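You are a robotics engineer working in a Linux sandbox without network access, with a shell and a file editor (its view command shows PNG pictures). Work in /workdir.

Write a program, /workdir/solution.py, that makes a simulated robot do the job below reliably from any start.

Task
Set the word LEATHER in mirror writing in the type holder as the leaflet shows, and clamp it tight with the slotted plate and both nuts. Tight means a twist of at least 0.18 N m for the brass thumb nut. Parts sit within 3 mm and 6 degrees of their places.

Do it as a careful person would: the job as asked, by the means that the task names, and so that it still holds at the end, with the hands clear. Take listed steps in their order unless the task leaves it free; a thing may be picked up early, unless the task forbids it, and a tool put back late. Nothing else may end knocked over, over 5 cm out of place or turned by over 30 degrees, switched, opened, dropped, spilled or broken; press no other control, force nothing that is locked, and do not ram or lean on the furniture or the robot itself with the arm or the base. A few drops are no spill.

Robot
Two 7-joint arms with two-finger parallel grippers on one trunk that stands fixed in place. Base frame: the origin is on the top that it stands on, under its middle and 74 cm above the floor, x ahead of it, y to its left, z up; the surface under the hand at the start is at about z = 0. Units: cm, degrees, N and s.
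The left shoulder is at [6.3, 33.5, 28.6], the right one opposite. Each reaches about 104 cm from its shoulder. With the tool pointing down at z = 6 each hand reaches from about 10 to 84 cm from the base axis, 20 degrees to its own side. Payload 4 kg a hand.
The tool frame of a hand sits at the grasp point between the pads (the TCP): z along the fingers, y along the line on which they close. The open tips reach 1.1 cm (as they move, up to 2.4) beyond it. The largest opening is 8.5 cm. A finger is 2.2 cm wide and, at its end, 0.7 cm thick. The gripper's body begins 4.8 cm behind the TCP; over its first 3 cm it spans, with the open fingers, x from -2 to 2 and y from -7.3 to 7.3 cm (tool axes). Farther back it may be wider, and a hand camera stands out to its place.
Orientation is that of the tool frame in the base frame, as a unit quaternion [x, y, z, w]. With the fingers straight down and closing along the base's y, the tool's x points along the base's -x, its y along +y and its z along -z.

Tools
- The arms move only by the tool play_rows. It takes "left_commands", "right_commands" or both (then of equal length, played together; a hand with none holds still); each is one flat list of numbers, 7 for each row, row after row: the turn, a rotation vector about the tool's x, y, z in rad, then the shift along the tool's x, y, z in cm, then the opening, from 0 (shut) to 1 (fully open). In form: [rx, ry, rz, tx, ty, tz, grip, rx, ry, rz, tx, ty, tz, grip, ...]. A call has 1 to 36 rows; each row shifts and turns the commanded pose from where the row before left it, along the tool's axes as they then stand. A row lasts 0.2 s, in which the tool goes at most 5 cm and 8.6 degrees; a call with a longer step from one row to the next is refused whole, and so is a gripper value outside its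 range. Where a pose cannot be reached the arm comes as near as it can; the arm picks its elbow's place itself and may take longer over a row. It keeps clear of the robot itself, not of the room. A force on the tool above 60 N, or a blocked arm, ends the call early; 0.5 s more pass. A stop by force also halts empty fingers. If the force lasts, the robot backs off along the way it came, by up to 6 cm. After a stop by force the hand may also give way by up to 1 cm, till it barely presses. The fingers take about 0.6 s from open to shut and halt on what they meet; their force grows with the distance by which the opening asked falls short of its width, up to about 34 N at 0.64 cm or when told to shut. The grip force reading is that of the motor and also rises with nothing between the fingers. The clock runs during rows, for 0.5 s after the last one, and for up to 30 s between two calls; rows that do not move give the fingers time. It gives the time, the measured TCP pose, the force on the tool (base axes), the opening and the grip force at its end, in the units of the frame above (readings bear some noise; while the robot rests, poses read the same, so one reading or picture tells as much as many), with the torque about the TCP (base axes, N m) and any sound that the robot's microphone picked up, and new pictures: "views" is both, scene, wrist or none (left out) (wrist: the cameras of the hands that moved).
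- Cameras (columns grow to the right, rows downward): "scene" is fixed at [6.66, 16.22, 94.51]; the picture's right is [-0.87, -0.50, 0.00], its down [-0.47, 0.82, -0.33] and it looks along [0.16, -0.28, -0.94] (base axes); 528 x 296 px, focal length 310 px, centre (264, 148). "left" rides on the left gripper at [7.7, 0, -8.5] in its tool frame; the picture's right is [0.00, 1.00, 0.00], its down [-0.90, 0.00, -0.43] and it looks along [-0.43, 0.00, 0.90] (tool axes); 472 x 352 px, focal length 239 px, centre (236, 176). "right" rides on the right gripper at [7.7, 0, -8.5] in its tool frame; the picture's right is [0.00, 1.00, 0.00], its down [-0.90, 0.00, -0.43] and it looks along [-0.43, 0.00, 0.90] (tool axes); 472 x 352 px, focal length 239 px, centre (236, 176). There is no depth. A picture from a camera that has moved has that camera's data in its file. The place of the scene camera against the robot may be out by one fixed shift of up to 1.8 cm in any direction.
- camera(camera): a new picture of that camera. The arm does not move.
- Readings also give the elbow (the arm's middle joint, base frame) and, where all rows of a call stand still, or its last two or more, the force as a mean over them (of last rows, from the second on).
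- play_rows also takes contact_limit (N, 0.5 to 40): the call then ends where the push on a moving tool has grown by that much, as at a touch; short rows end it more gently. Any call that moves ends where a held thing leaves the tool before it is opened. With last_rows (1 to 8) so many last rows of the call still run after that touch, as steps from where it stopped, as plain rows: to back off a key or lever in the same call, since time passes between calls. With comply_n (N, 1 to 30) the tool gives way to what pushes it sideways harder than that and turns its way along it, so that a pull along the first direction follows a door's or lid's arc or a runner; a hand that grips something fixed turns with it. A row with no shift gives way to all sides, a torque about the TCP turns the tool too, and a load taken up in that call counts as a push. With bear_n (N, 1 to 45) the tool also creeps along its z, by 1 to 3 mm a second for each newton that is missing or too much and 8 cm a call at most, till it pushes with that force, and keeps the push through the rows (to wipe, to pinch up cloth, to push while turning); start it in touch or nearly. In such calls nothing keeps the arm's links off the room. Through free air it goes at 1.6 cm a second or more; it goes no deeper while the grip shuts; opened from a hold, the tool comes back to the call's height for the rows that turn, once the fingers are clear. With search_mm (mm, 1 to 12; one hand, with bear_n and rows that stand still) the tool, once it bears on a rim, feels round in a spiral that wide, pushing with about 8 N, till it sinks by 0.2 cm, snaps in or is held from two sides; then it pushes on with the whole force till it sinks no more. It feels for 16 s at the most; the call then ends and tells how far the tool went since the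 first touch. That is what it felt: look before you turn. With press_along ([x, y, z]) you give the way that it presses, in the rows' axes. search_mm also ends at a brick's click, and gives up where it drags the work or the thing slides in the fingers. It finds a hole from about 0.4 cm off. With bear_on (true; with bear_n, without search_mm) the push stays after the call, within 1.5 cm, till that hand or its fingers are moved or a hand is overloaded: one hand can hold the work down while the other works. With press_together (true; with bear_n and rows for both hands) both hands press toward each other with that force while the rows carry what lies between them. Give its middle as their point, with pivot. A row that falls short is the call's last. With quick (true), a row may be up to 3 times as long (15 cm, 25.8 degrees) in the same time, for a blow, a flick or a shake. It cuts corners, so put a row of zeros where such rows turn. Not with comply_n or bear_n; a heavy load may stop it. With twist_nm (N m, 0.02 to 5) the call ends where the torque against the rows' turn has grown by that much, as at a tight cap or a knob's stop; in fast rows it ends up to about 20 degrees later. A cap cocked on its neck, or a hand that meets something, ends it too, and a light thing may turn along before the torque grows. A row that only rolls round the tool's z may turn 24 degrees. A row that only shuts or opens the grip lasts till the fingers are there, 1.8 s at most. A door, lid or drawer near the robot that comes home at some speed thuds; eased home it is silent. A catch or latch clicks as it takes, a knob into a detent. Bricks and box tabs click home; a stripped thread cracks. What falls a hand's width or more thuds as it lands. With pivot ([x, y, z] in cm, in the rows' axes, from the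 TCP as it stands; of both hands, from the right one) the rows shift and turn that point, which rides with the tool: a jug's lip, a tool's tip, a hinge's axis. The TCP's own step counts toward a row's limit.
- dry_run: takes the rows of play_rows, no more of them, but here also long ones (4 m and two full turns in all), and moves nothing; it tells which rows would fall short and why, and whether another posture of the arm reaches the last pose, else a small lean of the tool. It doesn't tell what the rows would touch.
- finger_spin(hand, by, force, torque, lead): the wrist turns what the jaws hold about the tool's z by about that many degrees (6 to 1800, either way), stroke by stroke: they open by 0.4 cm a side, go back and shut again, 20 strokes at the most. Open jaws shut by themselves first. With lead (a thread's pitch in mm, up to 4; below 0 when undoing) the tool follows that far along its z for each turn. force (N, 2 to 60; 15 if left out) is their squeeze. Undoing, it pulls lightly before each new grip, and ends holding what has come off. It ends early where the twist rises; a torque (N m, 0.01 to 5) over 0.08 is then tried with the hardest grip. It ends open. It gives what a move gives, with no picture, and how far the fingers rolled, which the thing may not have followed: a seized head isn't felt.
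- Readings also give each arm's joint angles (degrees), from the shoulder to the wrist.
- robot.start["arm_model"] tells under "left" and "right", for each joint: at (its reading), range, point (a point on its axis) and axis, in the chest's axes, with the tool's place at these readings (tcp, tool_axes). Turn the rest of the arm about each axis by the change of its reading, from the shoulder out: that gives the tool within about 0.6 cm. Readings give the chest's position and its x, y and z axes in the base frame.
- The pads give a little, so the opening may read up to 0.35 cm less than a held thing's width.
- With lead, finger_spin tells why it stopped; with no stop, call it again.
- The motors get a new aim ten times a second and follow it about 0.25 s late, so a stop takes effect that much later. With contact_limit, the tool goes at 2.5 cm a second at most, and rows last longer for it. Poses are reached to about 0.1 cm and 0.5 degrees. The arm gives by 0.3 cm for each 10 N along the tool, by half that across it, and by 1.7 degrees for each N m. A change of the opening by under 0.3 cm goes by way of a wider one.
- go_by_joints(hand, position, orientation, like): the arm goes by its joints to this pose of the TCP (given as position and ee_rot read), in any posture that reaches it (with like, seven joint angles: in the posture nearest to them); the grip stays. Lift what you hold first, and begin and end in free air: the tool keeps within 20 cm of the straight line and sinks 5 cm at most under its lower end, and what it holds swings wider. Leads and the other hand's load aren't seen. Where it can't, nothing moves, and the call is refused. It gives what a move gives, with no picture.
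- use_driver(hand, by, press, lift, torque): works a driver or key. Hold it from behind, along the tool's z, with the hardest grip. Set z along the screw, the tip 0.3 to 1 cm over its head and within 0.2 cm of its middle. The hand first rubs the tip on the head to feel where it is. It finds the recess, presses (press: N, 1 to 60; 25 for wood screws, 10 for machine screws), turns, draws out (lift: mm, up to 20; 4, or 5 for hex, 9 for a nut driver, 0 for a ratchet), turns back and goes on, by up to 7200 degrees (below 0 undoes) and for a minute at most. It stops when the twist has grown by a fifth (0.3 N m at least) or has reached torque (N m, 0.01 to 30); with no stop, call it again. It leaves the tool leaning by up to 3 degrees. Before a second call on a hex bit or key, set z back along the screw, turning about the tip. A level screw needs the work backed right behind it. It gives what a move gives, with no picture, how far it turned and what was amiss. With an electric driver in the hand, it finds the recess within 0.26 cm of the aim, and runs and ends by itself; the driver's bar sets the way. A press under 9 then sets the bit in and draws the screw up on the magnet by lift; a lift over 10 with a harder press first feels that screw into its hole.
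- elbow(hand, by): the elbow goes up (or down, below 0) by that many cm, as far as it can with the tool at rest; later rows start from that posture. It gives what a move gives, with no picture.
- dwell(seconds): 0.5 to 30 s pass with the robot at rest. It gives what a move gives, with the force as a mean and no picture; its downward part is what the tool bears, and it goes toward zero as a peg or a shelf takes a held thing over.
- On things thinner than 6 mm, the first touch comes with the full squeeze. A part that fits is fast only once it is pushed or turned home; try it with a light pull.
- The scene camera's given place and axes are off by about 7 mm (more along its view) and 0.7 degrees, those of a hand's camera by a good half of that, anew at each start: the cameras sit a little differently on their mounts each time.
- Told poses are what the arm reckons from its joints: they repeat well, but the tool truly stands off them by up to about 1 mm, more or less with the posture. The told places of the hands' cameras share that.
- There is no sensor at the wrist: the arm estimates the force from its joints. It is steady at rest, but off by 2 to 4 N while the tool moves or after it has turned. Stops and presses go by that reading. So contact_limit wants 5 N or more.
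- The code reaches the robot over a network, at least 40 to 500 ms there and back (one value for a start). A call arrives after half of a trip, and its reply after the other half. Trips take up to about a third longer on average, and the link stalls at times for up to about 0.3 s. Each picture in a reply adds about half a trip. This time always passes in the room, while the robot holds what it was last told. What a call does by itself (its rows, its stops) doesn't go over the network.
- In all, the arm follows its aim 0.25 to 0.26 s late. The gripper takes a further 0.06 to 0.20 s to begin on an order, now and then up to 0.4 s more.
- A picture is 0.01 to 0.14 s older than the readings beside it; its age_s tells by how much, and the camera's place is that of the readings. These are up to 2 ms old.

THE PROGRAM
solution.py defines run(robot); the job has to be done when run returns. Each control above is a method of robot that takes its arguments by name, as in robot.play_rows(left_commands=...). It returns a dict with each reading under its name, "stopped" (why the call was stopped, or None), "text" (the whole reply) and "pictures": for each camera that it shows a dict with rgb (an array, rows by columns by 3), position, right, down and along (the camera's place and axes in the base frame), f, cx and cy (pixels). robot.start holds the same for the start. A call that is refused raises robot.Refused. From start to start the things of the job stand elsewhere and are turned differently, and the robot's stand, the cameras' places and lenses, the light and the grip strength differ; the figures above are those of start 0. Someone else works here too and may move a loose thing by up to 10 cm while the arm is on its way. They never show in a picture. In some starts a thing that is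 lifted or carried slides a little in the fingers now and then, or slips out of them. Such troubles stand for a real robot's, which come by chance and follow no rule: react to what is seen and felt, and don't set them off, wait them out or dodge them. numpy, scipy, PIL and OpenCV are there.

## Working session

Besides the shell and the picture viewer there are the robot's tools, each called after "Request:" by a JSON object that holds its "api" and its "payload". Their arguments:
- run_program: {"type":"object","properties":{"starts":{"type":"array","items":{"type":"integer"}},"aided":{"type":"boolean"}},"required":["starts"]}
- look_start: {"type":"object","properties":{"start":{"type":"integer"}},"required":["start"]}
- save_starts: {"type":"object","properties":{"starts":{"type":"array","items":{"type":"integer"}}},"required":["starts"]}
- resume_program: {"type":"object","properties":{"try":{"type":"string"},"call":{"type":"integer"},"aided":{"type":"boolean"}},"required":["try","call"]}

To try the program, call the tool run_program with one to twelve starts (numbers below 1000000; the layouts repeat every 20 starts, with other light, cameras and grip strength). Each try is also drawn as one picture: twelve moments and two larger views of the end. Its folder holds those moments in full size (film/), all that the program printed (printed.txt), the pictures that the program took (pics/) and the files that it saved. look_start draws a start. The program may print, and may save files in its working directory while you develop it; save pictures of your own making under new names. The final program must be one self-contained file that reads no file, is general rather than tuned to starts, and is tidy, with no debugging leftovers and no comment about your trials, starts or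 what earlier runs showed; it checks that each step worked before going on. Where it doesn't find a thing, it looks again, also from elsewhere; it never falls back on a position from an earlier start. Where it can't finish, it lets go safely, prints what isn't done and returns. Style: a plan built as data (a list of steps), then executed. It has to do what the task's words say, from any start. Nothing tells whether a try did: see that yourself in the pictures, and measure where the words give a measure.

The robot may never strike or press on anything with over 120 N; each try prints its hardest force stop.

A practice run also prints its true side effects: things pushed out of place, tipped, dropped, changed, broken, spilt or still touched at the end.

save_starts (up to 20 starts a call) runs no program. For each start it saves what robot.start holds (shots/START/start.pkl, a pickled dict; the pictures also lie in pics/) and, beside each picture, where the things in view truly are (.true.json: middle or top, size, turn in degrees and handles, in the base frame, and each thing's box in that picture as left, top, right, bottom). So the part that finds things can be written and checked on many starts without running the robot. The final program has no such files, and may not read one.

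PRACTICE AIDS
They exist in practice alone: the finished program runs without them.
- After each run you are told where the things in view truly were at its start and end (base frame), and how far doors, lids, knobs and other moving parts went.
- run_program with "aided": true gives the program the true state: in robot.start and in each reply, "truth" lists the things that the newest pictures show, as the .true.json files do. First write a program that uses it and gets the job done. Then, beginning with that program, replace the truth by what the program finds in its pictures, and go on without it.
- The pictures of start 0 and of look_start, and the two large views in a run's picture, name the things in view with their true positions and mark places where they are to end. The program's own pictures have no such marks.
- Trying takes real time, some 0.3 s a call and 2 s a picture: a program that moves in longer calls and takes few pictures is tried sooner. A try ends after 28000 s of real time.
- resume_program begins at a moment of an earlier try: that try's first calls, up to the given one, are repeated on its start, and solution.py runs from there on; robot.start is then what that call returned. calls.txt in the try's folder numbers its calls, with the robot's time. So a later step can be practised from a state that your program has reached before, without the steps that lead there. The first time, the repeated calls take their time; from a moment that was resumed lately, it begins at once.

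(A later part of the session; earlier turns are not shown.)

```bash
cd /workdir; cat src/c_vision.py
```

```text
# --------------------------------------------------------------------------------- vision

class Camera:
    """What is learnt about a hand camera: how it sits on its mount, and the table's hue in it."""

    def __init__(self, picture, tool):
        self.seat = CAMERA @ shift(z=put(inv(tool @ CAMERA), picture["position"])[2])
        self.mount = np.eye(4)
        self.table_hue = None


def sample(image, pixels):
    shape = pixels.shape[:-1]
    table = pixels.reshape(shape[0], -1, 2).astype(np.float32)
    return cv2.remap(image, table, None, cv2.INTER_LINEAR).reshape(shape + image.shape[2:])


def fill(image, pixels, value):
    hull = cv2.convexHull(np.round(np.clip(pixels, -20000, 20000) * 16).astype(np.int32))
    cv2.fillConvexPoly(image, hull, value, shift=4)


class View:
    """A hand camera's picture. Hue is the pair log(R/G), log(G/B), which shade does not alter."""

    def __init__(self, picture, camera, opening):
        axes = np.c_[picture["right"], picture["down"], picture["along"]]
        self.told = shift(*picture["position"]) @ turn(*angles(axes))
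        self.tool = self.told @ inv(camera.seat)
        self.camera, self.focal = camera, picture["f"]
        self.centre = np.array([picture["cx"], picture["cy"]]) - 0.5
        self.rgb = picture["rgb"].astype(np.float32)
        self.light = self.rgb[..., :2].mean(2)
        self.clear = np.pad(np.ones_like(self.light[3:-3, 3:-3]), 3)
        self.blank(self.clear, [one.at(self.tool) for one in finger_boxes(opening)], 0.12)
        logs = np.log(cv2.GaussianBlur(self.rgb, (0, 0), 0.7) + 8)
        self.hue = logs[..., :2] - logs[..., 1:]
        self.usual_hue = np.median(self.hue[self.light > np.median(self.light)], axis=0)

    @property
    def pose(self):
        return self.told @ self.camera.mount

    @property
    def eye(self):
        return self.pose[:3, 3]

    def tint(self):
        """The hue against the table's."""
        table = self.usual_hue if self.camera.table_hue is None else self.camera.table_hue
        return (self.hue - table) * self.clear[..., None]

    @cached_property
    def brass(self):
        """From 0 to 1: brass is yellower than wood and stronger in colour than the table."""
        red, yellow = np.moveaxis(self.tint(), 2, 0)
        sure = np.minimum((yellow - 1.4 * red - 0.02) / 0.1, (yellow - 0.08) / 0.2)
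        return np.clip(np.minimum(sure, (self.light - 12) / 10), 0, 1)

    @cached_property
    def bare_table(self):
        tint = cv2.blur(self.tint(), (3, 3))
        return (abs(tint).max(2) < 0.05) * self.clear

    def pixels(self, local):
        return local[..., :2] / np.maximum(local[..., 2:], 0.1) * self.focal + self.centre

    def project(self, points):
        return self.pixels(put(inv(self.pose), points))

    def rays(self, pixels):
        rays = np.c_[(pixels - self.centre) / self.focal, np.ones(len(pixels))] @ self.pose[:3, :3].T
        return rays / norm(rays, axis=1, keepdims=True)

    def at(self, image, points):
        return sample(image, self.project(points))

    def blank(self, image, boxes, margin):
        """Wipe the boxes out of one of this view's images."""
        for one in boxes:
            local = put(inv(self.pose), surface([Box(one.pose, one.half + margin)], 5))
            if (local[:, 2] > 1).any():
                fill(image, self.pixels(local[local[:, 2] > 1]), 0)

    def without(self, boxes):
        """This view with nothing to be looked for where the boxes show."""
        view = copy(self)
        view.clear = self.clear.copy()
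        view.blank(view.clear, boxes, 0.15)
        return view

    def shows(self, point, size=1.0):
        return self.at(self.clear, point + SIGNS * size).min() > 0.99


def hunt(view, image, patterns, step, centre, radius, yaws):
    """Correlate level patterns with the picture round a point.

    Gives (score, pose, name) for each pattern at each yaw, the best first.
    """
    margin = max(max(pattern.shape) for pattern in patterns.values()) * step / 2
    points = grid(radius + margin, radius + margin, step)
    size, poses = len(points), [flat(*centre, yaw) for yaw in yaws]
    stack = np.vstack([sample(image, view.pixels(put(inv(view.pose) @ p, points))) for p in poses])
    stack += np.random.default_rng(0).normal(0, 0.05 * stack.std() + 1e-3, stack.shape)
    found = []
    for name, pattern in patterns.items():
        scores = cv2.matchTemplate(stack, pattern.astype(np.float32), cv2.TM_CCOEFF_NORMED)
        y, x = ((np.arange(size - n + 1) + (n - size) / 2) * step for n in pattern.shape[:2])
        for index, pose in enumerate(poses):
            score = np.where(np.hypot(x, y[:, None]) > radius, -1, scores[index * size:][:len(y)])
            row, column = np.unravel_index(score.argmax(), score.shape)
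            found.append((score[row, column], pose @ shift(x[column], y[row]), name))
    return sorted(found, key=itemgetter(0), reverse=True)


def find_edges(image, pixels, normals, reach, least):
    """How far along each normal the nearest clear edge lies, and whether there is one."""
    steps = np.arange(-reach - 1, reach + 1.01, 0.25)
    along = np.array([[-1], [0], [1]]) * (normals[:, ::-1] * (1, -1))[:, None, None]
    profile = sample(image, pixels[:, None, None] + along
                     + steps[:, None, None] * normals[:, None, None]).mean(2)
    slope, steps = norm(profile[:, 4:] - profile[:, :-4], axis=2), steps[2:-2]
    peaks = np.pad(slope[:, 1:-1] >= np.maximum(slope[:, 2:], slope[:, :-2]), ((0, 0), (1, 1)))
    worth = np.minimum(slope, 4 * least + 0.2 * slope) * np.exp(-0.5 * (steps / reach) ** 2)
    best = (worth * peaks).argmax(1)
    top = slope[np.arange(len(best)), best]
    weight = np.maximum(slope - 0.4 * top[:, None], 0) * (abs(steps - steps[best, None]) < 1.01)
    return weight @ steps / (weight.sum(1) + 1e-9), (best > 0) & (top > least)


def fit_outline(views, outline, pose, doubt, reaches=(6, 4, 3, 2, 1.5), mount_doubt=1e-6):
    """Pull an outline on to the pictures' edges: by hue from afar, by brightness at the last.

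    Gives the pose and the share of the outline that lies on edges. With a mount_doubt, the
    camera's place on its mount is corrected along with the pose.
    """
    doubt, state = np.r_[doubt, [mount_doubt] * 6], np.zeros(12)

    def seen(view, state):
        return inv(view.pose @ nudge(state[6:])) @ pose @ nudge(state)

    for reach in reaches:
        slopes, misses, total = [], [], 0
        for view in views:
            now = seen(view, state)
            edges = outline(inv(now)[:3, 3])
            edges = edges[sample(view.clear, view.pixels(put(now, edges[:, :3]))) > 0.99]
            if not len(edges):
                continue
            points = edges[:, :3]
            pixels = view.pixels(put(now, points))
            along = view.pixels(put(now, points + 0.01 * edges[:, 3:])) - pixels + 1e-9
            normals = along[:, ::-1] * (-1, 1) / norm(along, axis=1, keepdims=True)
            image, least = (view.hue, 0.025) if reach > 2.5 else (view.rgb, 8)
            miss, good = find_edges(image, pixels, normals, reach, least)
            moved = [view.pixels(put(seen(view, state + step), points)) for step in np.eye(12) / 1e3]
            slopes += list(1e3 * ((moved - pixels) * normals).sum(2).T[good])
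            misses += list(miss[good])
            total += len(edges)
        if len(misses) < 20:
            return pose, 0.0
        slopes, misses, change = np.array(slopes), np.array(misses), np.zeros(12)
        for scale in (1, 0.7, 0.5, 0.35, 0.25, 0.25):
            weighted = slopes.T / (1 + ((slopes @ change - misses) / (scale * reach)) ** 2) ** 2
            change = np.linalg.solve(weighted @ slopes + np.diag(doubt ** -2.0),
                                     weighted @ misses - state / doubt ** 2)
        state += change
    views[0].camera.mount = views[0].camera.mount @ nudge(state[6:])
    return pose @ nudge(state), (abs(slopes @ change - misses) < 0.8).sum() / total


def glyph_misfit(view, letter, top):
    """A function of the face's pose: what its glyph, unevenly lit, leaves unexplained there."""
    half, eye = np.array([FONT[letter][0] / 2, 0.9, 1]), put(inv(top), view.eye)
    slant, blur = -RELIEF * eye * (1, 1, 0) / max(eye[2], 1), 0.8 * norm(eye) / view.focal
    points = grid(*half[:2] + 0.1, 0.06).reshape(-1, 3)
    points = points[(abs(points + slant) < half - 0.04).all(1) | (ink(letter, points, 0.1) > 0.8)]
    bright = ink(letter, points, blur)
    bright = (bright + np.maximum(bright, ink(letter, points + 0.75 * slant, blur))) / 2
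    basis = np.c_[np.ones(len(points)), bright, bright[:, None] * points[:, :2]]
    solver = np.linalg.solve(basis.T @ basis + np.diag([0, 0, 0.02, 0.02]) * len(points), basis.T)

    def misfit(pose):
        light = np.sqrt(view.at(view.light, put(pose, points)))
        light = (light - light.mean()) / (norm(light - light.mean()) + 1e-6)
        gains = solver @ light
        return light - basis @ gains if gains[1] > 0.01 else np.ones(len(light)) / np.sqrt(len(light))

    return misfit


def fit_glyph(views, letter, pose, doubt):
    """Lay a type's glyph on to the pictures. Gives the pose and the poorest correlation."""
    top, doubt, state = pose @ shift(z=TYPE_HEIGHT), np.array(doubt, float), np.zeros(6)
    misfits = [glyph_misfit(view, letter, top) for view in views]

    def misses(state):
        return 40 * np.hstack([misfit(top @ nudge(state)) for misfit in misfits])

    for _ in range(10):
        slopes = np.array([(misses(state + step) - misses(state - step)) / (2 * step.max())
                           for step in np.diag([0.02, 0.02, 0.02, 1.5, 1.5, 1.5])])
        state -= np.linalg.solve(slopes @ slopes.T + np.diag(doubt ** -2),
                                 slopes @ misses(state) + state / doubt ** 2)
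    top = top @ nudge(state)
    worst = max(norm(misfit(top)) for misfit in misfits)
    return top @ shift(z=-TYPE_HEIGHT), np.sqrt(max(1 - worst ** 2, 0))


def hunt_tops(view, kinds, top, radius, yaws):
    halves = {kind: (0.85, 0.85) if kind == NUT else (FONT[kind][0] / 2 - 0.03, 0.85) for kind in kinds}
    patterns = {kind: ink(kind, grid(*half, 0.1), 0.1) for kind, half in halves.items()}
    return hunt(view, np.sqrt(view.light), patterns, 0.1, top, radius, yaws)


def brass_match(view, centre):
    """A function of a part: the share of the brass round this point that its shape explains."""
    reach = int(3.2 * view.focal / put(inv(view.pose), centre)[2])
    middle = view.project(centre)
    patch = middle + grid(reach, reach, 0.5)[..., :2]
    clear = sample(view.clear, patch)
    brass = sample(view.brass, patch) * clear
    total = (brass ** 2).sum() + 0.05 * brass.size

    def match(part):
        shape = np.zeros_like(brass)
        corners = [2 * (view.project(one.corners()) - middle + reach) for one in part.boxes()]
        for pixels in corners:
            fill(shape, pixels, 1)
        if part.kind in FONT and (view.eye - part.pose[:3, 3]) @ part.pose[:3, 2] > TYPE_HEIGHT:
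            fill(shape, corners[0][1::2], 0.3)
        return 1 - cv2.norm(brass, shape * clear) ** 2 / total

    return match


def read_type(view, top, radius):
    """The standing type whose glyph lies near this point, or None if no reading stands out."""
    def differ(a, b):
        return a.kind != b.kind or abs(wrap(heading(a.pose) - heading(b.pose), PERIOD[a.kind])) > 35

    tried, readings, outline = [], [], brass_match(view, top)
    for score, pose, letter in hunt_tops(view, FONT, top, radius, range(0, 360, 10)):
        guess = Part(letter, pose @ shift(z=-TYPE_HEIGHT))
        if score > 0.55 and len(tried) < 8 and all(differ(guess, other) for other in tried):
            tried.append(guess)
            pose, match = fit_glyph([view], letter, guess.pose, (0.3, 0.3, 0.1, 0.01, 0.01, 10))
            part = Part(letter, pose, norm(view.eye - top))
            readings.append((match + 0.5 * outline(part), match, part))
    if not readings:
        return None
    worth, match, part = max(readings, key=itemgetter(0))
    rival = max((reading[0] for reading in readings if differ(reading[2], part)), default=0)
    return part if match > 0.9 and worth > rival + 0.04 else None


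def read_nut(view, top, radius):
    """The flat nut whose bore lies near this point, or None."""
    score, pose, _ = hunt_tops(view, [NUT], top, radius, [0])[0]
    if score < 0.75:
        return None
    pose, share = fit_outline([view], nut_outline, pose @ shift(z=-NUT_HEIGHT),
                              (0.3, 0.3, 0.2, 0.01, 0.01, 0.01), (2.5, 2, 1.5))
    return Part(NUT, pose, norm(view.eye - top)) if share > 0.5 else None


def refit(views, part, doubt, tries, lenience=0.0):
    """The part's pose as the pictures show it, starting from each of some shifts, or None."""
    fits = []
    for offset in tries:
        pose = shift(*offset) @ part.pose
        if part.kind == PLATE:
            fits.append(fit_outline(views, plate_outline, pose, doubt, (2.5, 2.5, 2, 1.5)))
        elif part.kind == NUT:
            fits.append(fit_outline(views, nut_outline, pose, (*doubt[:5], 0.01), (4, 2.5, 2, 1.5)))
        else:
            fits.append(fit_glyph(views, part.kind, pose, doubt))
    least, pull = {PLATE: (0.55, 0.15), NUT: (0.45, 0.1)}.get(part.kind, (0.82, 0.02))
    pose, match = max(fits, key=lambda fit: fit[1] - pull * norm((fit[0] - part.pose)[:3, 3]))
    return pose if match > least - lenience else None


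def brass_spots(view, known=(), height=1.2):
    """Where the picture shows brass besides the known boxes: points at about a part's height."""
    brass = (view.brass > 0.5).astype(np.uint8)
    joined = cv2.morphologyEx(brass, cv2.MORPH_CLOSE, np.ones((5, 5)))
    view.blank(joined, known, 0.35)
    _, _, stats, middles = cv2.connectedComponentsWithStats(joined)
    spots = []
    for area, ray in zip(stats[1:, cv2.CC_STAT_AREA], view.rays(middles[1:])):
        if ray[2] < -0.55:
            distance = (height - view.eye[2]) / ray[2]
            if area * (distance * (ray @ view.pose[:3, 2]) / view.focal) ** 2 > 0.8:
                spots.append(view.eye + distance * ray)
    return spots


def climb(worth, part, sizes):
    """Shift and turn a part about its middle, in steps of these sizes, while its worth grows."""
    best = worth(part)
    for size in sizes:
        for step in np.vstack([np.eye(6), -np.eye(6)]) * size * (1, 1, 1, 30, 30, 30):
            moved = Part(part.kind, shift(*part.middle) @ nudge(step) @ shift(*-part.middle) @ part.pose)
            value = worth(moved)
            if value > best:
                best, part = value, moved
    return best, part


def fit_fallen(views, centre, kinds):
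    """The type or nut, in any attitude, that explains the brass round this point, or None."""
    matches = [brass_match(view, centre) for view in views]

    def worth(part):
        return np.mean([match(part) for match in matches])

    def centred(kind, pose, point):
        return Part(kind, shift(*point - Part(kind, pose).middle) @ pose)

    letters = sorted(set(kinds) & set(FONT))
    attitudes = [("T", pose) for pose in (turn(), turn(y=90), turn(x=98), turn(y=180)) if letters]
    attitudes += [(NUT, turn()), (NUT, turn(y=90))]
    fits = []
    for kind, attitude in attitudes:
        guesses = [centred(kind, turn(z=yaw) @ attitude, centre) for yaw in range(0, 360, 15)]
        fits += [climb(worth, max(guesses[at:at + 12], key=worth), (0.3, 0.2, 0.1)) for at in (0, 12)]
    fits = [climb(worth, centred(kind, part.pose, part.middle), (0.1, 0.1, 0.05, 0.05))
            for _, part in sorted(fits, key=itemgetter(0))[-2:]
            for kind in ([NUT] if part.kind == NUT else letters)]
    value, part = max(fits, key=itemgetter(0))
    return Part(part.kind, part.pose, 0.0, True) if value > 0.6 else None


def paint(points, *layers):
    """A picture of boxes from above: each layer is a box and its tint."""
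    image = np.zeros(points.shape[:2] + (2,))
    for one, tint in layers:
        image[one.distance(points + (0, 0, one.pose[2, 3])) < 0] = tint
    return cv2.GaussianBlur(image, (0, 0), 0.7)


STEEL_TINT, RED_TINT, WOOD_TINT = (-0.08, -0.2), (0.3, -0.1), (0.3, 0.3)


def hunt_shape(view, layers, height, yaws, centre=None, radius=45, hide=()):
    """Where a large flat shape best fits the picture's tints: (score, pose of its top)."""
    tint = np.clip(cv2.GaussianBlur(view.tint(), (0, 0), 1), -0.3, 0.3)
    view.blank(tint, hide, 0)
    centre = view.tool[:2, 3] if centre is None else centre[:2]
    pattern = paint(grid(*np.max([one.half[:2] for one, _ in layers], axis=0) + 2, 0.4), *layers)
    return hunt(view, tint, {None: pattern}, 0.4, (*centre, height), radius, yaws)[0][:2]


def find_holder(view):
    layers = [(one, STEEL_TINT) for one in HOLDER] + [(RED_BAR, RED_TINT)]
    score, pose = hunt_shape(view, layers, 1.5, range(0, 360, 6))
    pose, share = fit_outline([view], holder_outline, pose @ shift(z=-1.5), (1, 1, 0.5, 0.3, 0.3, 4))
    return flat(*pose[:2, 3], 0, heading(pose)) if score > 0.6 and share > 0.6 else None


def find_board(view, centre):
    score, pose = hunt_shape(view, [(BOARD, WOOD_TINT)], 1, range(0, 180, 4), centre, 25)
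    pose, share = fit_outline([view], lambda eye: silhouette([BOARD], eye), pose @ shift(z=-1),
                              (1, 1, 0.05, 0.1, 0.1, 4))
    return BOARD.at(pose) if score > 0.6 and share > 0.6 else None


def find_plate(view, hide, centre=None, radius=45):
    layers = [(solids(PLATE)[0], STEEL_TINT), (box(*SLOT, 1), (0.1, 0.1))]
    hide = list(hide)
    for _ in range(2):
        score, pose = hunt_shape(view, layers, 1.5, range(0, 180, 4), centre, radius, hide)
        if score < 0.4:
            break
        fitted, share = fit_outline([view], plate_outline, pose @ shift(z=-PLATE_HEIGHT),
                                    (1, 1, 0.7, 0.5, 0.5, 4), (10, 6, 4, 3, 2, 1.5))
        if share > 0.7 and -0.7 < fitted[2, 3] < 4:
            return Part(PLATE, fitted, norm(view.eye - fitted[:3, 3]))
        hide.append(solids(PLATE)[0].at(pose))
    return None


def meeting(eyes, rays):
    """The point nearest to all rays, and its largest distance from one."""
    across = np.array([np.eye(3) - np.outer(ray, ray) for ray in rays])
    point = np.linalg.lstsq(across.sum(0), np.einsum("nij,nj->i", across, eyes), rcond=None)[0]
    return point, max(norm(a @ (point - eye)) for a, eye in zip(across, eyes))


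def find_leaflet(views):
    """The leaning leaflet as a box, from the print that shows in several pictures, or None."""
    sift, marks, points = cv2.SIFT_create(contrastThreshold=0.02), [], []
    for view in views:
        keys, looks = sift.detectAndCompute(view.light.astype(np.uint8), view.clear.astype(np.uint8))
        if len(keys) > 1:
            marks.append((view.eye, view.rays(np.array([key.pt for key in keys])), looks))
    for (eye_a, rays_a, looks_a), (eye_b, rays_b, looks_b) in combinations(marks, 2):
        for best, second in cv2.BFMatcher().knnMatch(looks_a, looks_b, k=2):
            a, b = rays_a[best.queryIdx], rays_b[best.trainIdx]
            if best.distance < 0.8 * second.distance and a @ b < 0.99:
                point, miss = meeting([eye_a, eye_b], [a, b])
                if miss < 0.15 and 3.5 < point[2] < 30:
                    points.append(point)
    if len(points) < 20:
        return None
    points, chance, on_sheet = np.array(points), np.random.default_rng(0), []
    for _ in range(500):
        a, b, c = chance.choice(points, 3, replace=False)
        normal = np.cross(b - a, c - a)
        near = points[abs((points - a) @ normal) < 0.3 * norm(normal)]
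        if abs(normal[2]) < 0.8 * norm(normal) and len(near) > len(on_sheet):
            on_sheet = near
    if len(on_sheet) < 20:
        return None
    middle = on_sheet.mean(0)
    normal = np.linalg.svd(on_sheet - middle, full_matrices=False)[2][2]
    normal *= np.sign(normal @ (views[0].eye - middle))
    level = np.cross((0, 0, 1), normal) / norm(normal[:2])
    up = np.cross(normal, level)
    pose = shift(*middle - up * middle[2] / up[2])
    pose[:3, :3] = np.c_[level, up, normal]
    ends, tables = [], [view.bare_table for view in views]
    for way, start in zip((-1, 1), np.percentile((on_sheet - middle) @ level, (5, 95))):
        x = start + way * np.arange(0, 40, 0.5)
        probes = put(pose, [[(a, height, 0) for height in (1, 2, 3, 4)] for a in x])
        beyond = np.any([view.at(t, probes).min(1) > 0.9 for view, t in zip(views, tables)], axis=0)
        ends.append(x[beyond.argmax() if beyond.any() else -1])
    return box(ends, (0, 31), (-3, 0.3)).at(pose)
```

```bash
cd /workdir; cat src/d_arm.py
```

```text
# ----------------------------------------------------------------------------------- arms

class Trouble(Exception):
    """A step went wrong in a way that another attempt may put right."""


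class Slip(Trouble):
    """A held part moved in the fingers or fell out of them."""


class Arm:
    """One arm: its kinematics, its moves, its camera and what it holds."""

    def __init__(self, robot, hand):
        model, chest = robot.start["arm_model"][hand], np.array(robot.start["chest position"])
        self.robot, self.hand, self.reply = robot, hand, robot.start
        self.points, self.axes = model["point"] + chest, np.array(model["axis"])
        self.rest, self.limits = np.array(model["at"]), np.array(model["range"])
        self.tool = nudge(np.r_[model["tcp"] + chest, angles(np.transpose(model["tool_axes"]))])
        self.foot, self.side = self.points[0], np.sign(self.points[0][1])
        self.park = flat(52, 30 * self.side, 60, 180 - 4 * self.side) @ turn(y=45) @ DOWN
        self.parked = next(self.postures(self.park))
        self.parked_links = self.links(self.parked)
        self.aim, self.opening, self.load = self.measured(), WIDE_OPEN, None
        self.camera, self.holder = Camera(robot.start["pictures"][hand], self.aim), None
        self.lost_at = None

    def reading(self, name):
        return np.array(self.reply[f"{self.hand}_{name}"], float)

    def measured(self):
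        rotation = Rotation.from_quat(self.reading("ee_rot")).as_rotvec(degrees=True)
        return nudge(np.r_[self.reading("position"), rotation])

    @property
    def joints(self):
        return self.reading("joint angles")

    @property
    def width(self):
        return round(float(self.reading("grip_width")), 1)

    def bulk(self):
        """Points all over the hand and what it holds, in the tool's frame."""
        held = [surface(self.load.boxes(), 1.5)] if self.load else []
        return np.vstack([hand_points(self.width)] + held)

    def chain(self, joints):
        """The tool's pose, and a point and the axis of each joint."""
        pose, points, axes = np.eye(4), [], []
        for point, axis, angle in zip(self.points, self.axes, joints - self.rest):
            points.append(put(pose, point))
            axes.append(pose[:3, :3] @ axis)
            hinge = turn(*axis * angle)
            hinge[:3, 3] = point - hinge[:3, :3] @ point
            pose = pose @ hinge
        return pose @ self.tool, np.array(points), np.array(axes)

    def links(self, joints):
        """Points along the middle of the arm, from the shoulder to the fingers."""
        tool, points, _ = self.chain(joints)
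        ends = [points[1], points[3], points[5], tool[:3, 3]]
        return np.vstack([np.linspace(a, b, 10) for a, b in zip(ends, ends[1:])])

    def solve(self, pose, joints):
        """Joint angles for the pose, found from these with the third one kept, or None."""
        joints, free = np.array(joints, float), [0, 1, 3, 4, 5, 6]
        for _ in range(25):
            tool, points, axes = self.chain(joints)
            miss = np.r_[pose[:3, 3] - tool[:3, 3], angles(pose @ inv(tool)) / 2]
            if norm(miss) < 0.05:
                return wrap(joints)
            slopes = np.c_[np.radians(np.cross(axes, tool[:3, 3] - points)), axes / 2][free]
            step = np.linalg.solve(slopes @ slopes.T + np.eye(6) / 1e4, slopes @ miss)
            joints[free] += step * min(1, 30 / abs(step).max())
        return None

    def postures(self, pose):
        """Joint angles that reach the pose with ease: elbow up, then swung away from the mast."""
        x, y, _ = put(pose, (0, 0, -31)) - self.foot
        bearing, sense = np.degrees(np.arctan2(y, x)), self.axes[0][2]
        joints = np.array([sense * bearing, 20, 0, 100, 0, 60, sense * wrap(heading(pose) - bearing)])
        for swing in (0, -25, -50):
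            joints = self.solve(pose, np.r_[joints[:2], swing, joints[3:]])
            if joints is None:
                return
            spare = np.minimum(joints - self.limits[:, 0], self.limits[:, 1] - joints)
            if spare.min() > 9 and joints[3] > 25 and abs(joints[5]) > 10:
                yield joints

    def call(self, name, **arguments):
        """Work a control. Gives why it stopped, if it did."""
        before = self.reading("position")
        self.reply = getattr(self.robot, name)(**arguments)
        stopped = self.reply["stopped"] or ""
        if stopped or name != "play_rows" or "bear_n" in arguments:
            self.aim = self.measured()
        if self.load and ("left the tool" in stopped or self.width < 0.6):
            kind, self.load = self.load.kind, None
            self.lost_at = (before + self.reading("position")) * (0.5, 0.5, 0)
            raise Slip(f"the {kind} slipped out of the fingers")
        return stopped

    def play(self, poses, **options):
        for first in range(0, len(poses), 36):
            rows = []
            for pose in poses[first:first + 36]:
                step, self.aim = inv(self.aim) @ pose, pose
                rows += np.r_[np.radians(angles(step)), step[:3, 3], self.opening / WIDE_OPEN].tolist()
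            stopped = self.call("play_rows", **{f"{self.hand}_commands": rows}, **options)
            if stopped:
                return stopped
        return ""

    def glide(self, goal, pace=1.5, **options):
        """Go straight to a pose that is turned little. A short last row lands it closely."""
        way = inv(self.aim) @ goal
        way = np.r_[way[:3, 3], angles(way)]
        length = max(norm(way[:3]), norm(way[3:]) / 5, 0.01)
        shares = np.linspace(0, 1, int(length / pace) + 2)[1:]
        if min(length, pace) > 0.6:
            shares = np.r_[shares * (1 - 0.3 / length), 1]
        return self.play([self.aim @ nudge(way * share) for share in shares], **options)

    def feel(self, goal, pace=0.3, force=8):
        """Go slowly toward the pose. Gives whether a touch ended the move."""
        return bool(self.glide(goal, pace, contact_limit=force))

    def move(self, goal):
        self.arrive(goal, self.glide(goal))

    def rise(self, by):
        self.move(shift(z=by) @ self.aim)

    def swing(self, goal, joints):
        stopped = self.call("go_by_joints", hand=self.hand, position=goal[:3, 3].tolist(),
                            orientation=Rotation.from_matrix(goal[:3, :3]).as_quat().tolist(),
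                            like=joints.tolist())
        self.arrive(goal, stopped)

    def arrive(self, goal, stopped):
        self.aim = self.measured()
        if stopped or norm(self.aim[:3, 3] - goal[:3, 3]) > 0.8:
            raise Trouble(f"the {self.hand} arm did not get where it was sent: {stopped or 'fell short'}")
        self.aim = goal

    def grip(self, opening):
        if opening > 0:
            self.load = None
        if opening != self.opening:
            self.opening = opening
            self.play([self.aim])

    def spin(self, by, torque):
        """Screw a nut down. Gives whether it took the torque with hardly any turning."""
        self.load = None
        stopped = self.call("finger_spin", hand=self.hand, by=by, force=15, torque=torque, lead=1)
        self.opening, rolled = self.width, abs(self.reply.get("fingers rolled", by))
        self.grip(max(self.width, 3.6))
        return "rose to the torque" in stopped and rolled < 25

    def look(self):
        self.play([self.aim], views="wrist")
        pictures = self.reply["pictures"] or self.robot.camera(camera=self.hand)["pictures"]
        view = View(pictures[self.hand], self.camera, self.width)
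        self.aim = view.tool
        return view
```

```bash
cd /workdir; cat src/e_bench.py
```

```text
# ------------------------------------------------------------------------------ the bench

# Tool places for looking over the table: x, y, z, the way the camera faces, and its lift.
OVERVIEWS = [
    [(35, 10, 38, 270, 0), (36, 0, 38, 180, 0), (30, -10, 38, 90, 0), (28, -10, 38, 10, 15),
     (34, 12, 38, 0, 15)],
    [(36, 26, 34, 0, 0), (38, -16, 34, 0, 0), (30, 22, 34, 90, 0), (24, 0, 34, 180, 0),
     (30, -16, 34, 250, 0)],
]
# Tool places for measuring the holder: X, Y, Z in its frame, and the way the camera faces.
HOLDER_VIEWS = [(-4, 2, 18, 0), (0, -7, 24, 70), (-2, 0, 11, 90), (4, -2, 18, 180), (2, 0, 11, 270)]
# Where a thing lies beside the tool when it is looked at closely.
NEAR_VIEWS = [(1.5, 5), (1.5, -5)]
PLATE_VIEWS = [(3, 6), (3, -6)]
SIDE_VIEWS = [(2, -11), (7.5, 0), (2, 11), (-8, 0)]
SPARE_VIEWS = [(7, 6), (7, -6), (-5, 7), (-5, -7), (5, 14), (5, -14)]
FREE_HEIGHT = 5.2
LEVEL = (0.3, 0.3, 0.01, 0.01, 0.01)
AROUND = [(0, 0, 0)] + list(circle((0, 0, 0), 0.3, 6)[:, :3])


class Bench:
    """What is known of the things on the table, and how the arms get about among them."""

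    def __init__(self, robot):
        self.robot = robot
        self.arm, self.idle = Arm(robot, "left"), Arm(robot, "right")
        self.holder = self.board = self.leaflet = None
        self.rest, self.loose, self.placed = [], [], {}
        self.overviews, self.last_views, self.barred, self.taken_from = [], [], [], None

    # ---- room to move

    def tall_things(self):
        boxes = MAST + [box(5, 5, (0, 34)).at(shift(*arm.foot[:2])) for arm in (self.arm, self.idle)]
        if self.holder is not None:
            boxes += [box((45 * s, 90 * s), 90, (0, 30)).at(self.holder) for s in (-1, 1)]
        return boxes + [self.leaflet] * bool(self.leaflet)

    def placed_boxes(self, but=None):
        return [one.at(self.holder) for part in self.placed.values() if part.kind != but
                for one in part.boxes()]

    def fixtures(self):
        holder = [one.at(self.holder) for one in HOLDER + STUDS + [RED_BAR]]
        return holder + self.rest + [self.board] * bool(self.board)

    def low_things(self, but=None):
        loose = [one for part in self.loose if part is not but for one in part.boxes()]
        return self.fixtures() + self.placed_boxes() + loose

    def links_clear(self, arm, joints):
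        other = self.idle if arm is self.arm else self.arm
        links = arm.links(joints)
        return (clearance(links, MAST + [self.leaflet] * bool(self.leaflet)) > 0
                and clearance(links[:20], MAST) > 7
                and norm(links[:, None] - other.parked_links, axis=2).min() > 13)

    def posture(self, arm, pose):
        return next((joints for joints in arm.postures(pose) if self.links_clear(arm, joints)), None)

    def effort(self, arm, pose, bulk):
        """How far the joints must turn to come down on this pose: inf if the arm cannot."""
        column = np.vstack([put(shift(z=z) @ pose, bulk) for z in (0, 3.5, 7)])
        barred = any(abs(pose - other)[:3, 3].max() < 1 and abs(pose - other)[:3, :3].max() < 0.15
                     for other in self.barred)
        if barred or clearance(column, self.tall_things()) < 0.4:
            return np.inf
        low, high = self.posture(arm, pose), self.posture(arm, shift(z=7) @ pose)
        return np.inf if low is None or high is None else abs(low - arm.joints).max()

    def way_clear(self, start, end):
        arm, bulk = self.arm, self.arm.bulk()
        way = np.linspace(start, end, int(abs(end - start).max() / 3) + 3)
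        points = np.vstack([put(arm.chain(joints)[0], bulk) for joints in way[1:]])
        low = points[points[:, 2] < FREE_HEIGHT]
        if len(low) and (low[:, 2].min() < TYPE_HEIGHT + 0.4 or not arm.load
                         or clearance(low, self.low_things()) < 1.5):
            return False
        return (clearance(points, self.tall_things()) > 0.25
                and all(self.links_clear(arm, joints) for joints in way[1:-1]))

    def hop(self, goal):
        """Swing the tool over this pose, as low as the way is clear. Gives whether it could."""
        arm = self.arm
        for height in [3.8, 5.5] * bool(arm.load) + [6.5, 9, 13, 20, 30, 40]:
            start, end = (shift(z=max(height - put(pose, arm.bulk())[:, 2].min(), 0)) @ pose
                          for pose in (arm.aim, goal))
            first, last = arm.solve(start, arm.joints), self.posture(arm, end)
            if first is None or last is None or not self.way_clear(first, last):
                continue
            if start[2, 3] > arm.aim[2, 3] + 0.2:
                arm.move(start)
            with suppress(self.robot.Refused):
                arm.swing(end, last)
                return True
        return False

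    def travel(self, goal):
        """Bring the tool over this pose, by way of the table's middle if need be."""
        hub = flat(34, 4 * self.arm.side, 36, 130 * self.arm.side) @ DOWN
        leave, come = (shift(*(hub - pose)[:3, 3] / 2) @ pose for pose in (self.arm.aim, goal))
        detours = (self.hop(via) and self.hop(goal) for via in (come, leave, hub, come))
        if not self.hop(goal) and not any(detours):
            self.barred.append(goal)
            raise Trouble(f"the {self.arm.hand} arm has no clear way")

    def route(self, start, end):
        """The corners of a way between two points that keeps over bare table as far as it can."""
        stops = put(self.holder @ shift(y=5), grid(24, 16, 4).reshape(-1, 3))
        reach = norm((stops - self.arm.foot)[:, :2], axis=1)
        room = np.min([one.distance(stops + (0, 0, 10)) for one in self.tall_things()], axis=0)
        stops = np.vstack([start, end, stops[(room > 8) & (reach > 30) & (reach < 72)]]) * (1, 1, 0)
        ways = np.linspace(stops[:, None], stops, 12)
        length, risk = norm(ways[-1] - ways[0], axis=2), 1
        for harm, boxes in ((5, self.fixtures()), (5, [part.boxes()[0] for part in self.loose]),
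                            (10, self.placed_boxes())):
            over = np.any([one.distance(ways + (0, 0, 1.5)) < 3 for one in boxes + MAST[:1]], axis=0)
            risk += harm * over.mean(0)
        _, onward = dijkstra(6 + length * (risk + length / 80), indices=1, return_predecessors=True)
        corners = [onward[0]]
        while corners[-1] != 1:
            corners.append(onward[corners[-1]])
        return stops[corners[:-1]]

    def carry(self, goal):
        """Bring the held part over this pose of the tool, round other things rather than over them."""
        arm = self.arm
        corners, last = self.route(arm.aim[:3, 3], goal[:3, 3]), self.posture(arm, goal)
        for index, corner in enumerate(corners if last is not None else []):
            tool = arm.chain(arm.joints + (last - arm.joints) / (len(corners) - index))[0]
            self.hop(shift(*corner - put(tool, arm.load.middle)) @ tool)
        self.travel(goal)

    def use(self, arm):
        """Make this arm the working one, and park the other."""
        if arm is not self.arm:
            self.travel(self.arm.park)
            self.arm, self.idle = arm, self.arm
        if arm.holder is None:
            self.calibrate()
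        self.holder = arm.holder

    # ---- looking

    def look_from(self, pose):
        self.travel(pose)
        if self.arm.aim[2, 3] > pose[2, 3] + 0.5:
            self.arm.move(pose)
        self.arm.grip(WIDE_OPEN)
        return self.arm.look()

    def look_over(self, places):
        side = self.arm.side
        poses = [flat(x, y * side, z, yaw * side) @ turn(y=-lift) @ DOWN for x, y, z, yaw, lift in places]
        return [self.look_from(pose) for pose in poses
                if self.effort(self.arm, pose, hand_points(WIDE_OPEN)) < np.inf]

    def look_at(self, point, offsets=NEAR_VIEWS, height=9.5):
        """At least two pictures of a point, with the hand turned as little as will do."""
        for spare, lift, arm in product(([], SPARE_VIEWS), (0, 6), (self.arm, self.idle)):
            for yaw in sorted(range(-180, 180, 20), key=abs):
                above = flat(*point[:2], point[2] + height + lift, heading(arm.aim @ DOWN) + yaw) @ DOWN
                poses = [above @ shift(-x, -y) for x, y in offsets + spare]
                poses = [pose for pose in poses if pose[0, 3] > 2
                         and self.effort(arm, pose, hand_points(WIDE_OPEN)) < 250][:len(offsets)]
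                if len(poses) >= max(2, len(offsets) - 1):
                    self.use(arm)
                    return [self.masked(self.look_from(pose)) for pose in poses]
        return []

    def masked(self, view):
        """The view without the brass that is printed on the leaflet or already in the holder."""
        view.blank(view.brass, self.placed_boxes(PLATE) + [self.leaflet] * bool(self.leaflet), 0.25)
        return view

    def calibrate(self, views=()):
        """Measure the holder and the camera's mount together, from all round."""
        arm, views = self.arm, list(views)
        for x, y, z, yaw in HOLDER_VIEWS:
            poses = [self.holder @ flat(x * arm.side, y + out, z, 90 + yaw * arm.side) @ DOWN
                     for out in (0, 4, 8)]
            poses = [pose for pose in poses if self.effort(arm, pose, hand_points(WIDE_OPEN)) < np.inf]
            views += [self.look_from(pose) for pose in poses[:1]]
        holder, share = fit_outline(views, holder_outline, self.holder, (1, 1, 0.03, 0.03, 0.03, 3),
                                    (20, 14, 10, 6, 4, 3, 2, 1.5, 1.5), 0.4)
        if share < 0.6:
            arm.camera.mount = np.eye(4)
            raise Trouble("the pictures of the holder do not agree")
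        ring = put(holder, circle((0, 0, 0), 1, 60)[:, :3] * (15, 6, 0))
        hues = [view.at(view.hue, ring)[view.at(view.clear, ring) > 0.99] for view in views]
        arm.camera.table_hue = np.median(np.vstack(hues), axis=0)
        self.holder = arm.holder = flat(*holder[:2, 3], 0, heading(holder))
        return views

    def sight_holder(self, views, hide=()):
        """The holder's pose as the arm reckons it in the posture of these pictures."""
        views = [view.without(self.placed_boxes() + list(hide)) for view in views]
        pose, share = fit_outline(views, holder_outline, self.holder,
                                  (0.05, 0.05, 0.02, 0.01, 0.01, 0.2), (4, 2.5, 2, 1.5))
        return pose if share > 0.5 and apart(pose[:3, 3], self.holder[:3, 3]) < 0.35 else self.holder

    # ---- knowing where things are

    def on_holder(self, point):
        return HOLDER[0].at(self.holder).distance(np.r_[point[:2], 0.5]) < 0

    def on_board(self, point):
        return bool(self.board) and self.board.distance(np.r_[point[:2], 0.5]) < 0

    def floor_at(self, point):
        """About the height at which a part would stand at this point."""
        if self.on_holder(point):
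            return 3.0 if PLATE_SEAT in self.placed else 1.9
        return 0.7 * self.on_board(point)

    def read(self, view, point):
        """The standing type or flat nut that the view shows toward this point, or None."""
        def at(height):
            return view.eye + (point - view.eye) * (height - view.eye[2]) / (point[2] - view.eye[2])

        floor = self.floor_at(at(self.floor_at(point) + 1))
        x, y, _ = at(floor + 0.8)
        return (read_nut(view, np.r_[x, y, floor + NUT_HEIGHT], 1.2)
                or read_type(view, np.r_[x, y, floor + TYPE_HEIGHT], 1.4))

    def enter(self, part):
        """List a part, unless what stands there has been seen from nearer by."""
        twins = [other for other in self.loose if (other.kind == PLATE) == (part.kind == PLATE)
                 and apart(other.middle, part.middle) < {PLATE: np.inf, SPOT: 2}.get(other.kind, 1.2)]
        if all(other.kind == SPOT or other.seen_from > part.seen_from for other in twins):
            self.loose = [other for other in self.loose if other not in twins] + [part]
            if part.kind == PLATE and abs(part.pose[2, 3] - 1.4) < 0.6 and lean(part.pose) < 2:
                stand = flat(*part.middle[:2], 0, heading(part.pose))
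                if not self.floor_at(part.middle):
                    self.rest = [one.at(stand) for one in PLATE_REST]

    def note(self, view):
        """List the brass in a picture that the parts known so far do not explain."""
        def known(limit):
            return [one for part in self.loose if part.kind not in (SPOT, PLATE)
                    and part.seen_from < limit * norm(view.eye - part.middle) for one in part.boxes()]

        for point in brass_spots(view, known(1.2)):
            if norm(point - view.eye) < min(30, 1.35 * view.eye[2]) and view.shows(point, 1.3):
                part = self.read(view, point)
                if part:
                    self.enter(part)
        for point in brass_spots(view, known(np.inf)):
            listed = any(apart(point, part.middle) < (2.5 if part.kind == SPOT else 1.5)
                         for part in self.loose if part.kind != PLATE)
            if not listed and point[0] > -5 and apart(point, self.holder[:3, 3]) < 44:
                self.loose.append(Part(SPOT, flat(*point[:2], self.floor_at(point))))

    def take_stock(self, views):
        self.overviews += views
        for view in sorted(views, key=lambda view: view.eye[2]):
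            self.board = self.board or find_board(view, self.holder[:3, 3])
        for view in views:
            self.note(self.masked(view))
            if PLATE_SEAT not in self.placed and not any(part.kind == PLATE for part in self.loose):
                plate = find_plate(view, [one.at(self.holder) for one in HOLDER])
                if plate:
                    self.enter(plate)

    def settled(self, views, part):
        """The part measured from all views, or None. Only the plate is allowed a slope."""
        sight = (part.middle - views[0].eye) / (part.middle[2] - views[0].eye[2])
        tries = np.outer((-0.6, 0, 0.6, 1.2), sight)
        if part.kind == PLATE:
            views = [view.without(self.placed_boxes()) for view in views]
            pose = refit(views, part, (0.5, 0.5, 0.5, 1, 4, 4), tries)
        else:
            pose = refit(views, part, (0.5, 0.5, 0.5, 0.01, 0.01, 8), tries)
        if pose is None:
            return None
        if abs(pose[2, 0]) < 0.02 and lean(pose) < 5:
            pose = flat(*pose[:2, 3], pose[2, 3] * (pose[2, 3] > 0.25), heading(pose))
        return Part(part.kind, pose, 0.0)

    def examine_plate(self, thing):
        views = self.look_at(thing.middle, PLATE_VIEWS, 16)
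        plate = views and self.settled(views, thing)
        for hide, view in product(([one.at(self.holder) for one in HOLDER], []), views):
            if not plate:
                guess = find_plate(view, hide, thing.middle, 14)
                plate = guess and self.settled(views, guess)
        return plate, views

    def neighbours(self, thing, views):
        """The boxes of the brass parts round a thing. Those that are gone count as unread again."""
        boxes = self.placed_boxes(PLATE)
        for part in self.loose:
            if part is thing or part.kind in (SPOT, STRANGER, PLATE) or apart(part.middle, thing.middle) > 6:
                continue
            poses = (refit([view], part, (*LEVEL, 5), AROUND) for view in views if view.shows(part.middle))
            pose = part.pose if part.rough else next((pose for pose in poses if pose is not None), None)
            if pose is None:
                part.kind, part.seen_from = SPOT, np.inf
            else:
                part.pose = pose
                boxes += part.boxes()
        return boxes

    def confirmed(self, part, view, views, others):
        """A reading from one view measured from all, unless it is one of the other parts."""
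        if part and clearance(part.middle, others) > 0:
            also = [other for other in views if other is not view and other.shows(part.middle)]
            return self.settled([view] + also, part)
        return None

    def examine_brass(self, thing):
        point, views, sightings = thing.middle, [], []
        for offsets in (NEAR_VIEWS, SIDE_VIEWS):
            fresh = self.look_at(point, offsets)
            views += fresh
            part = fresh and thing.seen_from <= 1 and not thing.rough and self.settled(fresh, thing)
            if part and apart(part.middle, point) < 0.4 and self.floor_at(point):
                return part, views
            others = self.neighbours(thing, views)
            for view in fresh:
                spots = brass_spots(view, others, point[2])
                spot = min(spots + [point + (3, 0, 0)], key=lambda spot: apart(spot, point))
                seen = apart(spot, point) < 2.8
                sightings += [(view, spot)] * bool(seen)
                part = self.confirmed(self.read(view, spot if seen else point), view, fresh, others)
                if part:
                    return part, views
            if not sightings:
                return None, views
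        stranger = Part(STRANGER, flat(*sightings[0][1][:2], self.floor_at(point)))
        return len(sightings) > 2 and self.make_out(sightings, views, others) or stranger, views

    def make_out(self, sightings, views, others):
        """The part that is not where a standing one would be, from its brass in several views."""
        rays = [(spot - view.eye) / norm(spot - view.eye) for view, spot in sightings]
        centre, miss = meeting([view.eye for view, _ in sightings], rays)
        if miss > 2 or not -0.5 < centre[2] < 7:
            return None
        part = fit_fallen([view.without(others) for view, _ in sightings], centre,
                          [seat.kind for seat in SEATS if seat not in self.placed])
        if not part or part.fallen:
            return part
        for view in views:
            reading = (read_nut(view, put(part.pose, (0, 0, NUT_HEIGHT)), 0.8)
                       or read_type(view, put(part.pose, (0, 0, TYPE_HEIGHT)), 0.8))
            reading = self.confirmed(reading, view, views[:2], others)
            if reading:
                return reading
        return None if self.on_board(centre) and part.kind != NUT else part

    def examine(self, thing):
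        """Look closely where a thing was, and list what is there now."""
        point = thing.middle
        part, views = self.examine_plate(thing) if thing.kind == PLATE else self.examine_brass(thing)
        self.loose = [other for other in self.loose if other is not thing
                      and (other.kind != SPOT or apart(other.middle, point) > 4)]
        self.last_views = views
        for other in self.loose:
            other.seen_from = max(other.seen_from, 1.0)
        if part:
            self.enter(part)
        for view in views:
            self.note(view)
        return part

    def urgency(self, part, kind):
        """From 0 up, how soon a part should be seen to when one of this kind is wanted, or None."""
        if (part.kind == PLATE and kind != PLATE) or part.kind == STRANGER:
            return None
        if self.on_holder(part.middle):
            x, _, z = put(inv(self.holder), part.middle)
            return 30 + x - 2 * z
        reasons = (part.kind == kind and not part.rough, part.rough and kind != PLATE,
                   part.kind == SPOT and kind != PLATE, part.seen_from > 1 and kind in FONT)
        return next((100 * rank + apart(part.middle, self.arm.aim[:3, 3])
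                     for rank, reason in enumerate(reasons, 1) if reason), None)

    def find(self, kind):
        """A freshly measured part: one astray on the holder, one of this kind, or one that may be."""
        for places in OVERVIEWS + [None]:
            for _ in range(15):
                ranks = [(self.urgency(part, kind), part) for part in self.loose]
                ranks = [rank for rank in ranks if rank[0] is not None]
                if not ranks:
                    break
                part = self.examine(min(ranks, key=itemgetter(0))[1])
                if part and self.urgency(part, kind) is not None:
                    return part
            if places:
                self.loose = [part for part in self.loose if part.kind not in (SPOT, STRANGER)]
                self.take_stock(self.look_over(places))
        self.use(self.idle)
        self.loose = [Part(SPOT, part.pose) for part in self.loose if part.kind != PLATE]
        raise Trouble(f"no {kind} is to be seen")
```

```bash
cd /workdir; cat src/f_grasp.py
```

```text
# ------------------------------------------------------------------- seats and grasp plans

@dataclass(frozen=True)
class Seat:
    """Where a part belongs, in the holder's frame."""
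    kind: str
    x: float
    z: float

    def pose(self, yaw=0):
        return flat(self.x, 0, self.z, yaw)

    def ways_in(self, tool):
        """The like poses in which the part can be put in, with the tool here in the part's frame."""
        def suits(tool):
            if self.kind == NUT:
                return norm(tool[:2, 3]) < 0.1
            off_neighbour = self.kind == PLATE or tool[0, 3] + 1.2 < FONT[self.kind][0] / 2
            return abs(tool[1, 1]) > 0.9 and off_neighbour and tool[2, 3] < 4.2

        return [self.pose(yaw) for yaw in range(0, 360, PERIOD[self.kind])
                if lean(tool @ DOWN) < 1 and suits(turn(z=yaw) @ tool)]


def type_seats():
    """The types lie packed against the pocket's first end; the last one sits amid the play."""
    widths = np.array([FONT[letter][0] for letter in WORD])
    places = POCKET_END - np.cumsum(widths + 0.01) + widths / 2
    places[-1] = (places[-1] + widths[-1] / 2 - POCKET_END) / 2
    return [Seat(letter, x, POCKET_FLOOR) for letter, x in zip(WORD, places)]


TYPE_SEATS = type_seats()
PLATE_SEAT = Seat(PLATE, 0, HOLDER_HEIGHT)
NUT_SEATS = [Seat(NUT, x, STUD_HEIGHT - 0.43) for x in (STUD_X, -STUD_X)]
SEATS = TYPE_SEATS + [PLATE_SEAT] + NUT_SEATS

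QUARTER_TURNS = [turn(*vector) for vector in Rotation.create_group("O").as_rotvec(degrees=True)]
PAD = grid(1.05, 1.85, 0.1).reshape(-1, 3)[:, [0, 2, 1]] - (0, 0, 1.85)


@dataclass
class Grasp:
    """The tool's pose in the part's frame, the part's width there and the opening to come with."""
    tool: np.ndarray
    width: float
    opening: float
    cost: float = 0.0


def holds_across(part, frame, half, tilt):
    """Grasps on one pair of a part's faces, by depth, offset and opening; the firmest first."""
    width = round(2 * half[1], 1)
    offsets = {PLATE: (1.5,), NUT: (0.4, 0.8)}.get(part.kind, (abs(1.25 - half[0]), 0.9, 1.3))
    face = half * (0.3, 1, 1) if part.kind == NUT and not part.fallen else half
    grasps = []
    for depth, offset in product((1.6, 1.1, 0.8, 0.45, 0.35), np.r_[0, offsets, np.negative(offsets)]):
        tip = shift(offset, 0, depth - half[2] - 1.1 * abs(np.sin(np.radians(tilt)))) @ turn(y=tilt)
        area = (abs(put(tip, PAD)) < face).all(1).sum() / 100
        if depth < 2 * half[2] - 0.01 and area > 0.3:
            cost = 0.7 / area + 0.3 * abs(offset) + abs(tilt) / 60
            grasps += [Grasp(frame @ tip @ shift(z=-tips(width)), width, width + play, cost + extra)
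                       for play, extra in ((1.6, 0), (0.7, 0.4))]
    return sorted(grasps, key=lambda grasp: grasp.cost)


def grasps_for(bench, part, tilts, suits=lambda tool: True):
    """For each attitude of the tool, the grasp that best keeps clear of the things round the part."""
    near = [one for one in bench.low_things(part) + MAST if one.distance(part.middle) < 12]
    body = solids(part.kind)[0]
    half = body.half[[0, 0, 2]] if part.kind == NUT else body.half
    frames = [(body.pose @ turn(z=spin) @ quarter, half @ abs(quarter[:3, :3]))
              for spin in range(0, 90, PERIOD[part.kind]) for quarter in QUARTER_TURNS]
    steepest = min(lean(part.pose @ frame @ DOWN) for frame, _ in frames)
    for (frame, sides), tilt in product(frames, tilts):
        if lean(part.pose @ frame @ DOWN) > steepest + 1 or sides[1] > 3:
            continue
        foot = part.boxes()[1:] if part.kind in FONT and abs(frame[0, 1]) < 0.1 else []
        best = None
        for grasp in holds_across(part, frame, sides, tilt):
            if (best and grasp.cost + 0.4 > best.cost) or not suits(grasp.tool):
                continue
            points = put(part.pose @ grasp.tool,
                         np.vstack([hand_points(grasp.opening), hand_points(grasp.width)]))
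            room = clearance(points, near + foot) if points[:, 2].min() > 0.03 else 0
            grasp.cost += 0.2 / np.clip(room, 0.01, 0.5)
            if room > 0.08 and (not best or grasp.cost < best.cost):
                best = grasp
        if best:
            yield best


def free_spots(bench, part):
    """Bare places on the table that both arms reach; roomy ones near the part first."""
    spots = put(bench.holder, grid(26, 16, 2).reshape(-1, 3))
    patches = spots[:, None] + grid(2, 2, 1).reshape(-1, 3)
    bare = np.max([view.at(view.bare_table, patches) for view in bench.overviews], axis=0).mean(1)
    room = np.min([one.distance(spots) for one in bench.low_things(part)]
                  + [one.distance(spots) - 4 for one in bench.tall_things()], axis=0)
    reach = np.array([norm((spots - arm.foot)[:, :2], axis=1) for arm in (bench.arm, bench.idle)])
    good = (room > 3.5) & (reach.min(0) > 32) & (reach.max(0) < 68)
    cost = norm((spots - part.middle)[:, :2], axis=1) - 5 * np.minimum(room, 7) - 100 * bare
    return spots[good][np.argsort(cost[good])][:36:3]


def standing_place(bench, arm, part, grasp, attitude):
    """A pose on the bare table at which the arm can leave the part in this attitude, or None."""
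    bulk, low = hand_points(grasp.opening), bench.low_things(part)
    lying = Part(part.kind, attitude)
    attitude = shift(*-lying.middle[:2], -lying.corners()[:, 2].min()) @ attitude
    if lean(attitude @ grasp.tool @ DOWN) > 62 or put(attitude @ grasp.tool, bulk)[:, 2].min() < 0.03:
        return None
    across = grasp.tool @ turn(z=90)
    unturned = heading(part.pose @ across) - heading(attitude @ across)
    for spot, yaw in product(free_spots(bench, part), sorted(range(-180, 180, 30), key=abs)):
        pose = flat(*spot[:2], 0, unturned + yaw) @ attitude
        points = np.vstack([put(pose @ grasp.tool, bulk), put(pose, surface(solids(part.kind), 1.5))])
        if (clearance(points, low) > 0.8 and bench.effort(arm, pose @ grasp.tool, bulk) < np.inf
                and abs(bench.posture(arm, pose @ grasp.tool)[6]) < 130):
            return pose
    return None


def way_in(bench, arm, seat, grasp):
    """Of the seat's like poses, the one that twists this arm least, or None."""
    postures = [(bench.posture(arm, bench.holder @ pose @ grasp.tool), pose)
                for pose in seat.ways_in(grasp.tool)]
    postures = [(abs(joints[6]), pose) for joints, pose in postures if joints is not None]
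    return min(postures, key=itemgetter(0))[1] if postures else None


def plan_move(bench, part, seat):
    """(arm, grasp, goal, direct): into the seat, or else to where the part can be taken better."""
    options = []
    unpropped = clearance(surface(part.boxes(), 0.5), bench.fixtures()) > 0.5 and lean(part.pose) < 1
    if part.kind == seat.kind and not part.rough and (unpropped or part.kind == PLATE):
        options += [(grasp.cost, grasp, None) for grasp in grasps_for(bench, part, [0], seat.ways_in)]
    attitudes = [(1.5, turn())]
    if part.fallen:
        sides = [(5, pose) for s in (-1, 1) for pose in (turn(y=90 * s), turn(x=98 * s))]
        attitudes += [(1.5, DOWN)] if part.kind == NUT else sides
        attitudes += [(8, part.pose)]
    for grasp in grasps_for(bench, part, (0, 35, -35, 55, -55) if part.fallen else (0, 20, -20)):
        options += [(grasp.cost + extra, grasp, attitude) for extra, attitude in attitudes]
    options = [(cost + change, arm, grasp, attitude) for cost, grasp, attitude in options
               for change, arm in ((0, bench.arm), (0.8, bench.idle))]
    for _, arm, grasp, attitude in sorted(options, key=itemgetter(0)):
        if bench.effort(arm, part.pose @ grasp.tool, hand_points(grasp.opening)) < np.inf:
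            direct = attitude is None
            goal = (way_in(bench, arm, seat, grasp) if direct
                    else standing_place(bench, arm, part, grasp, attitude))
            if goal is not None:
                return arm, grasp, goal, direct
    bench.barred.clear()
    raise Trouble(f"there is no way to take hold of the {part.kind}")
```

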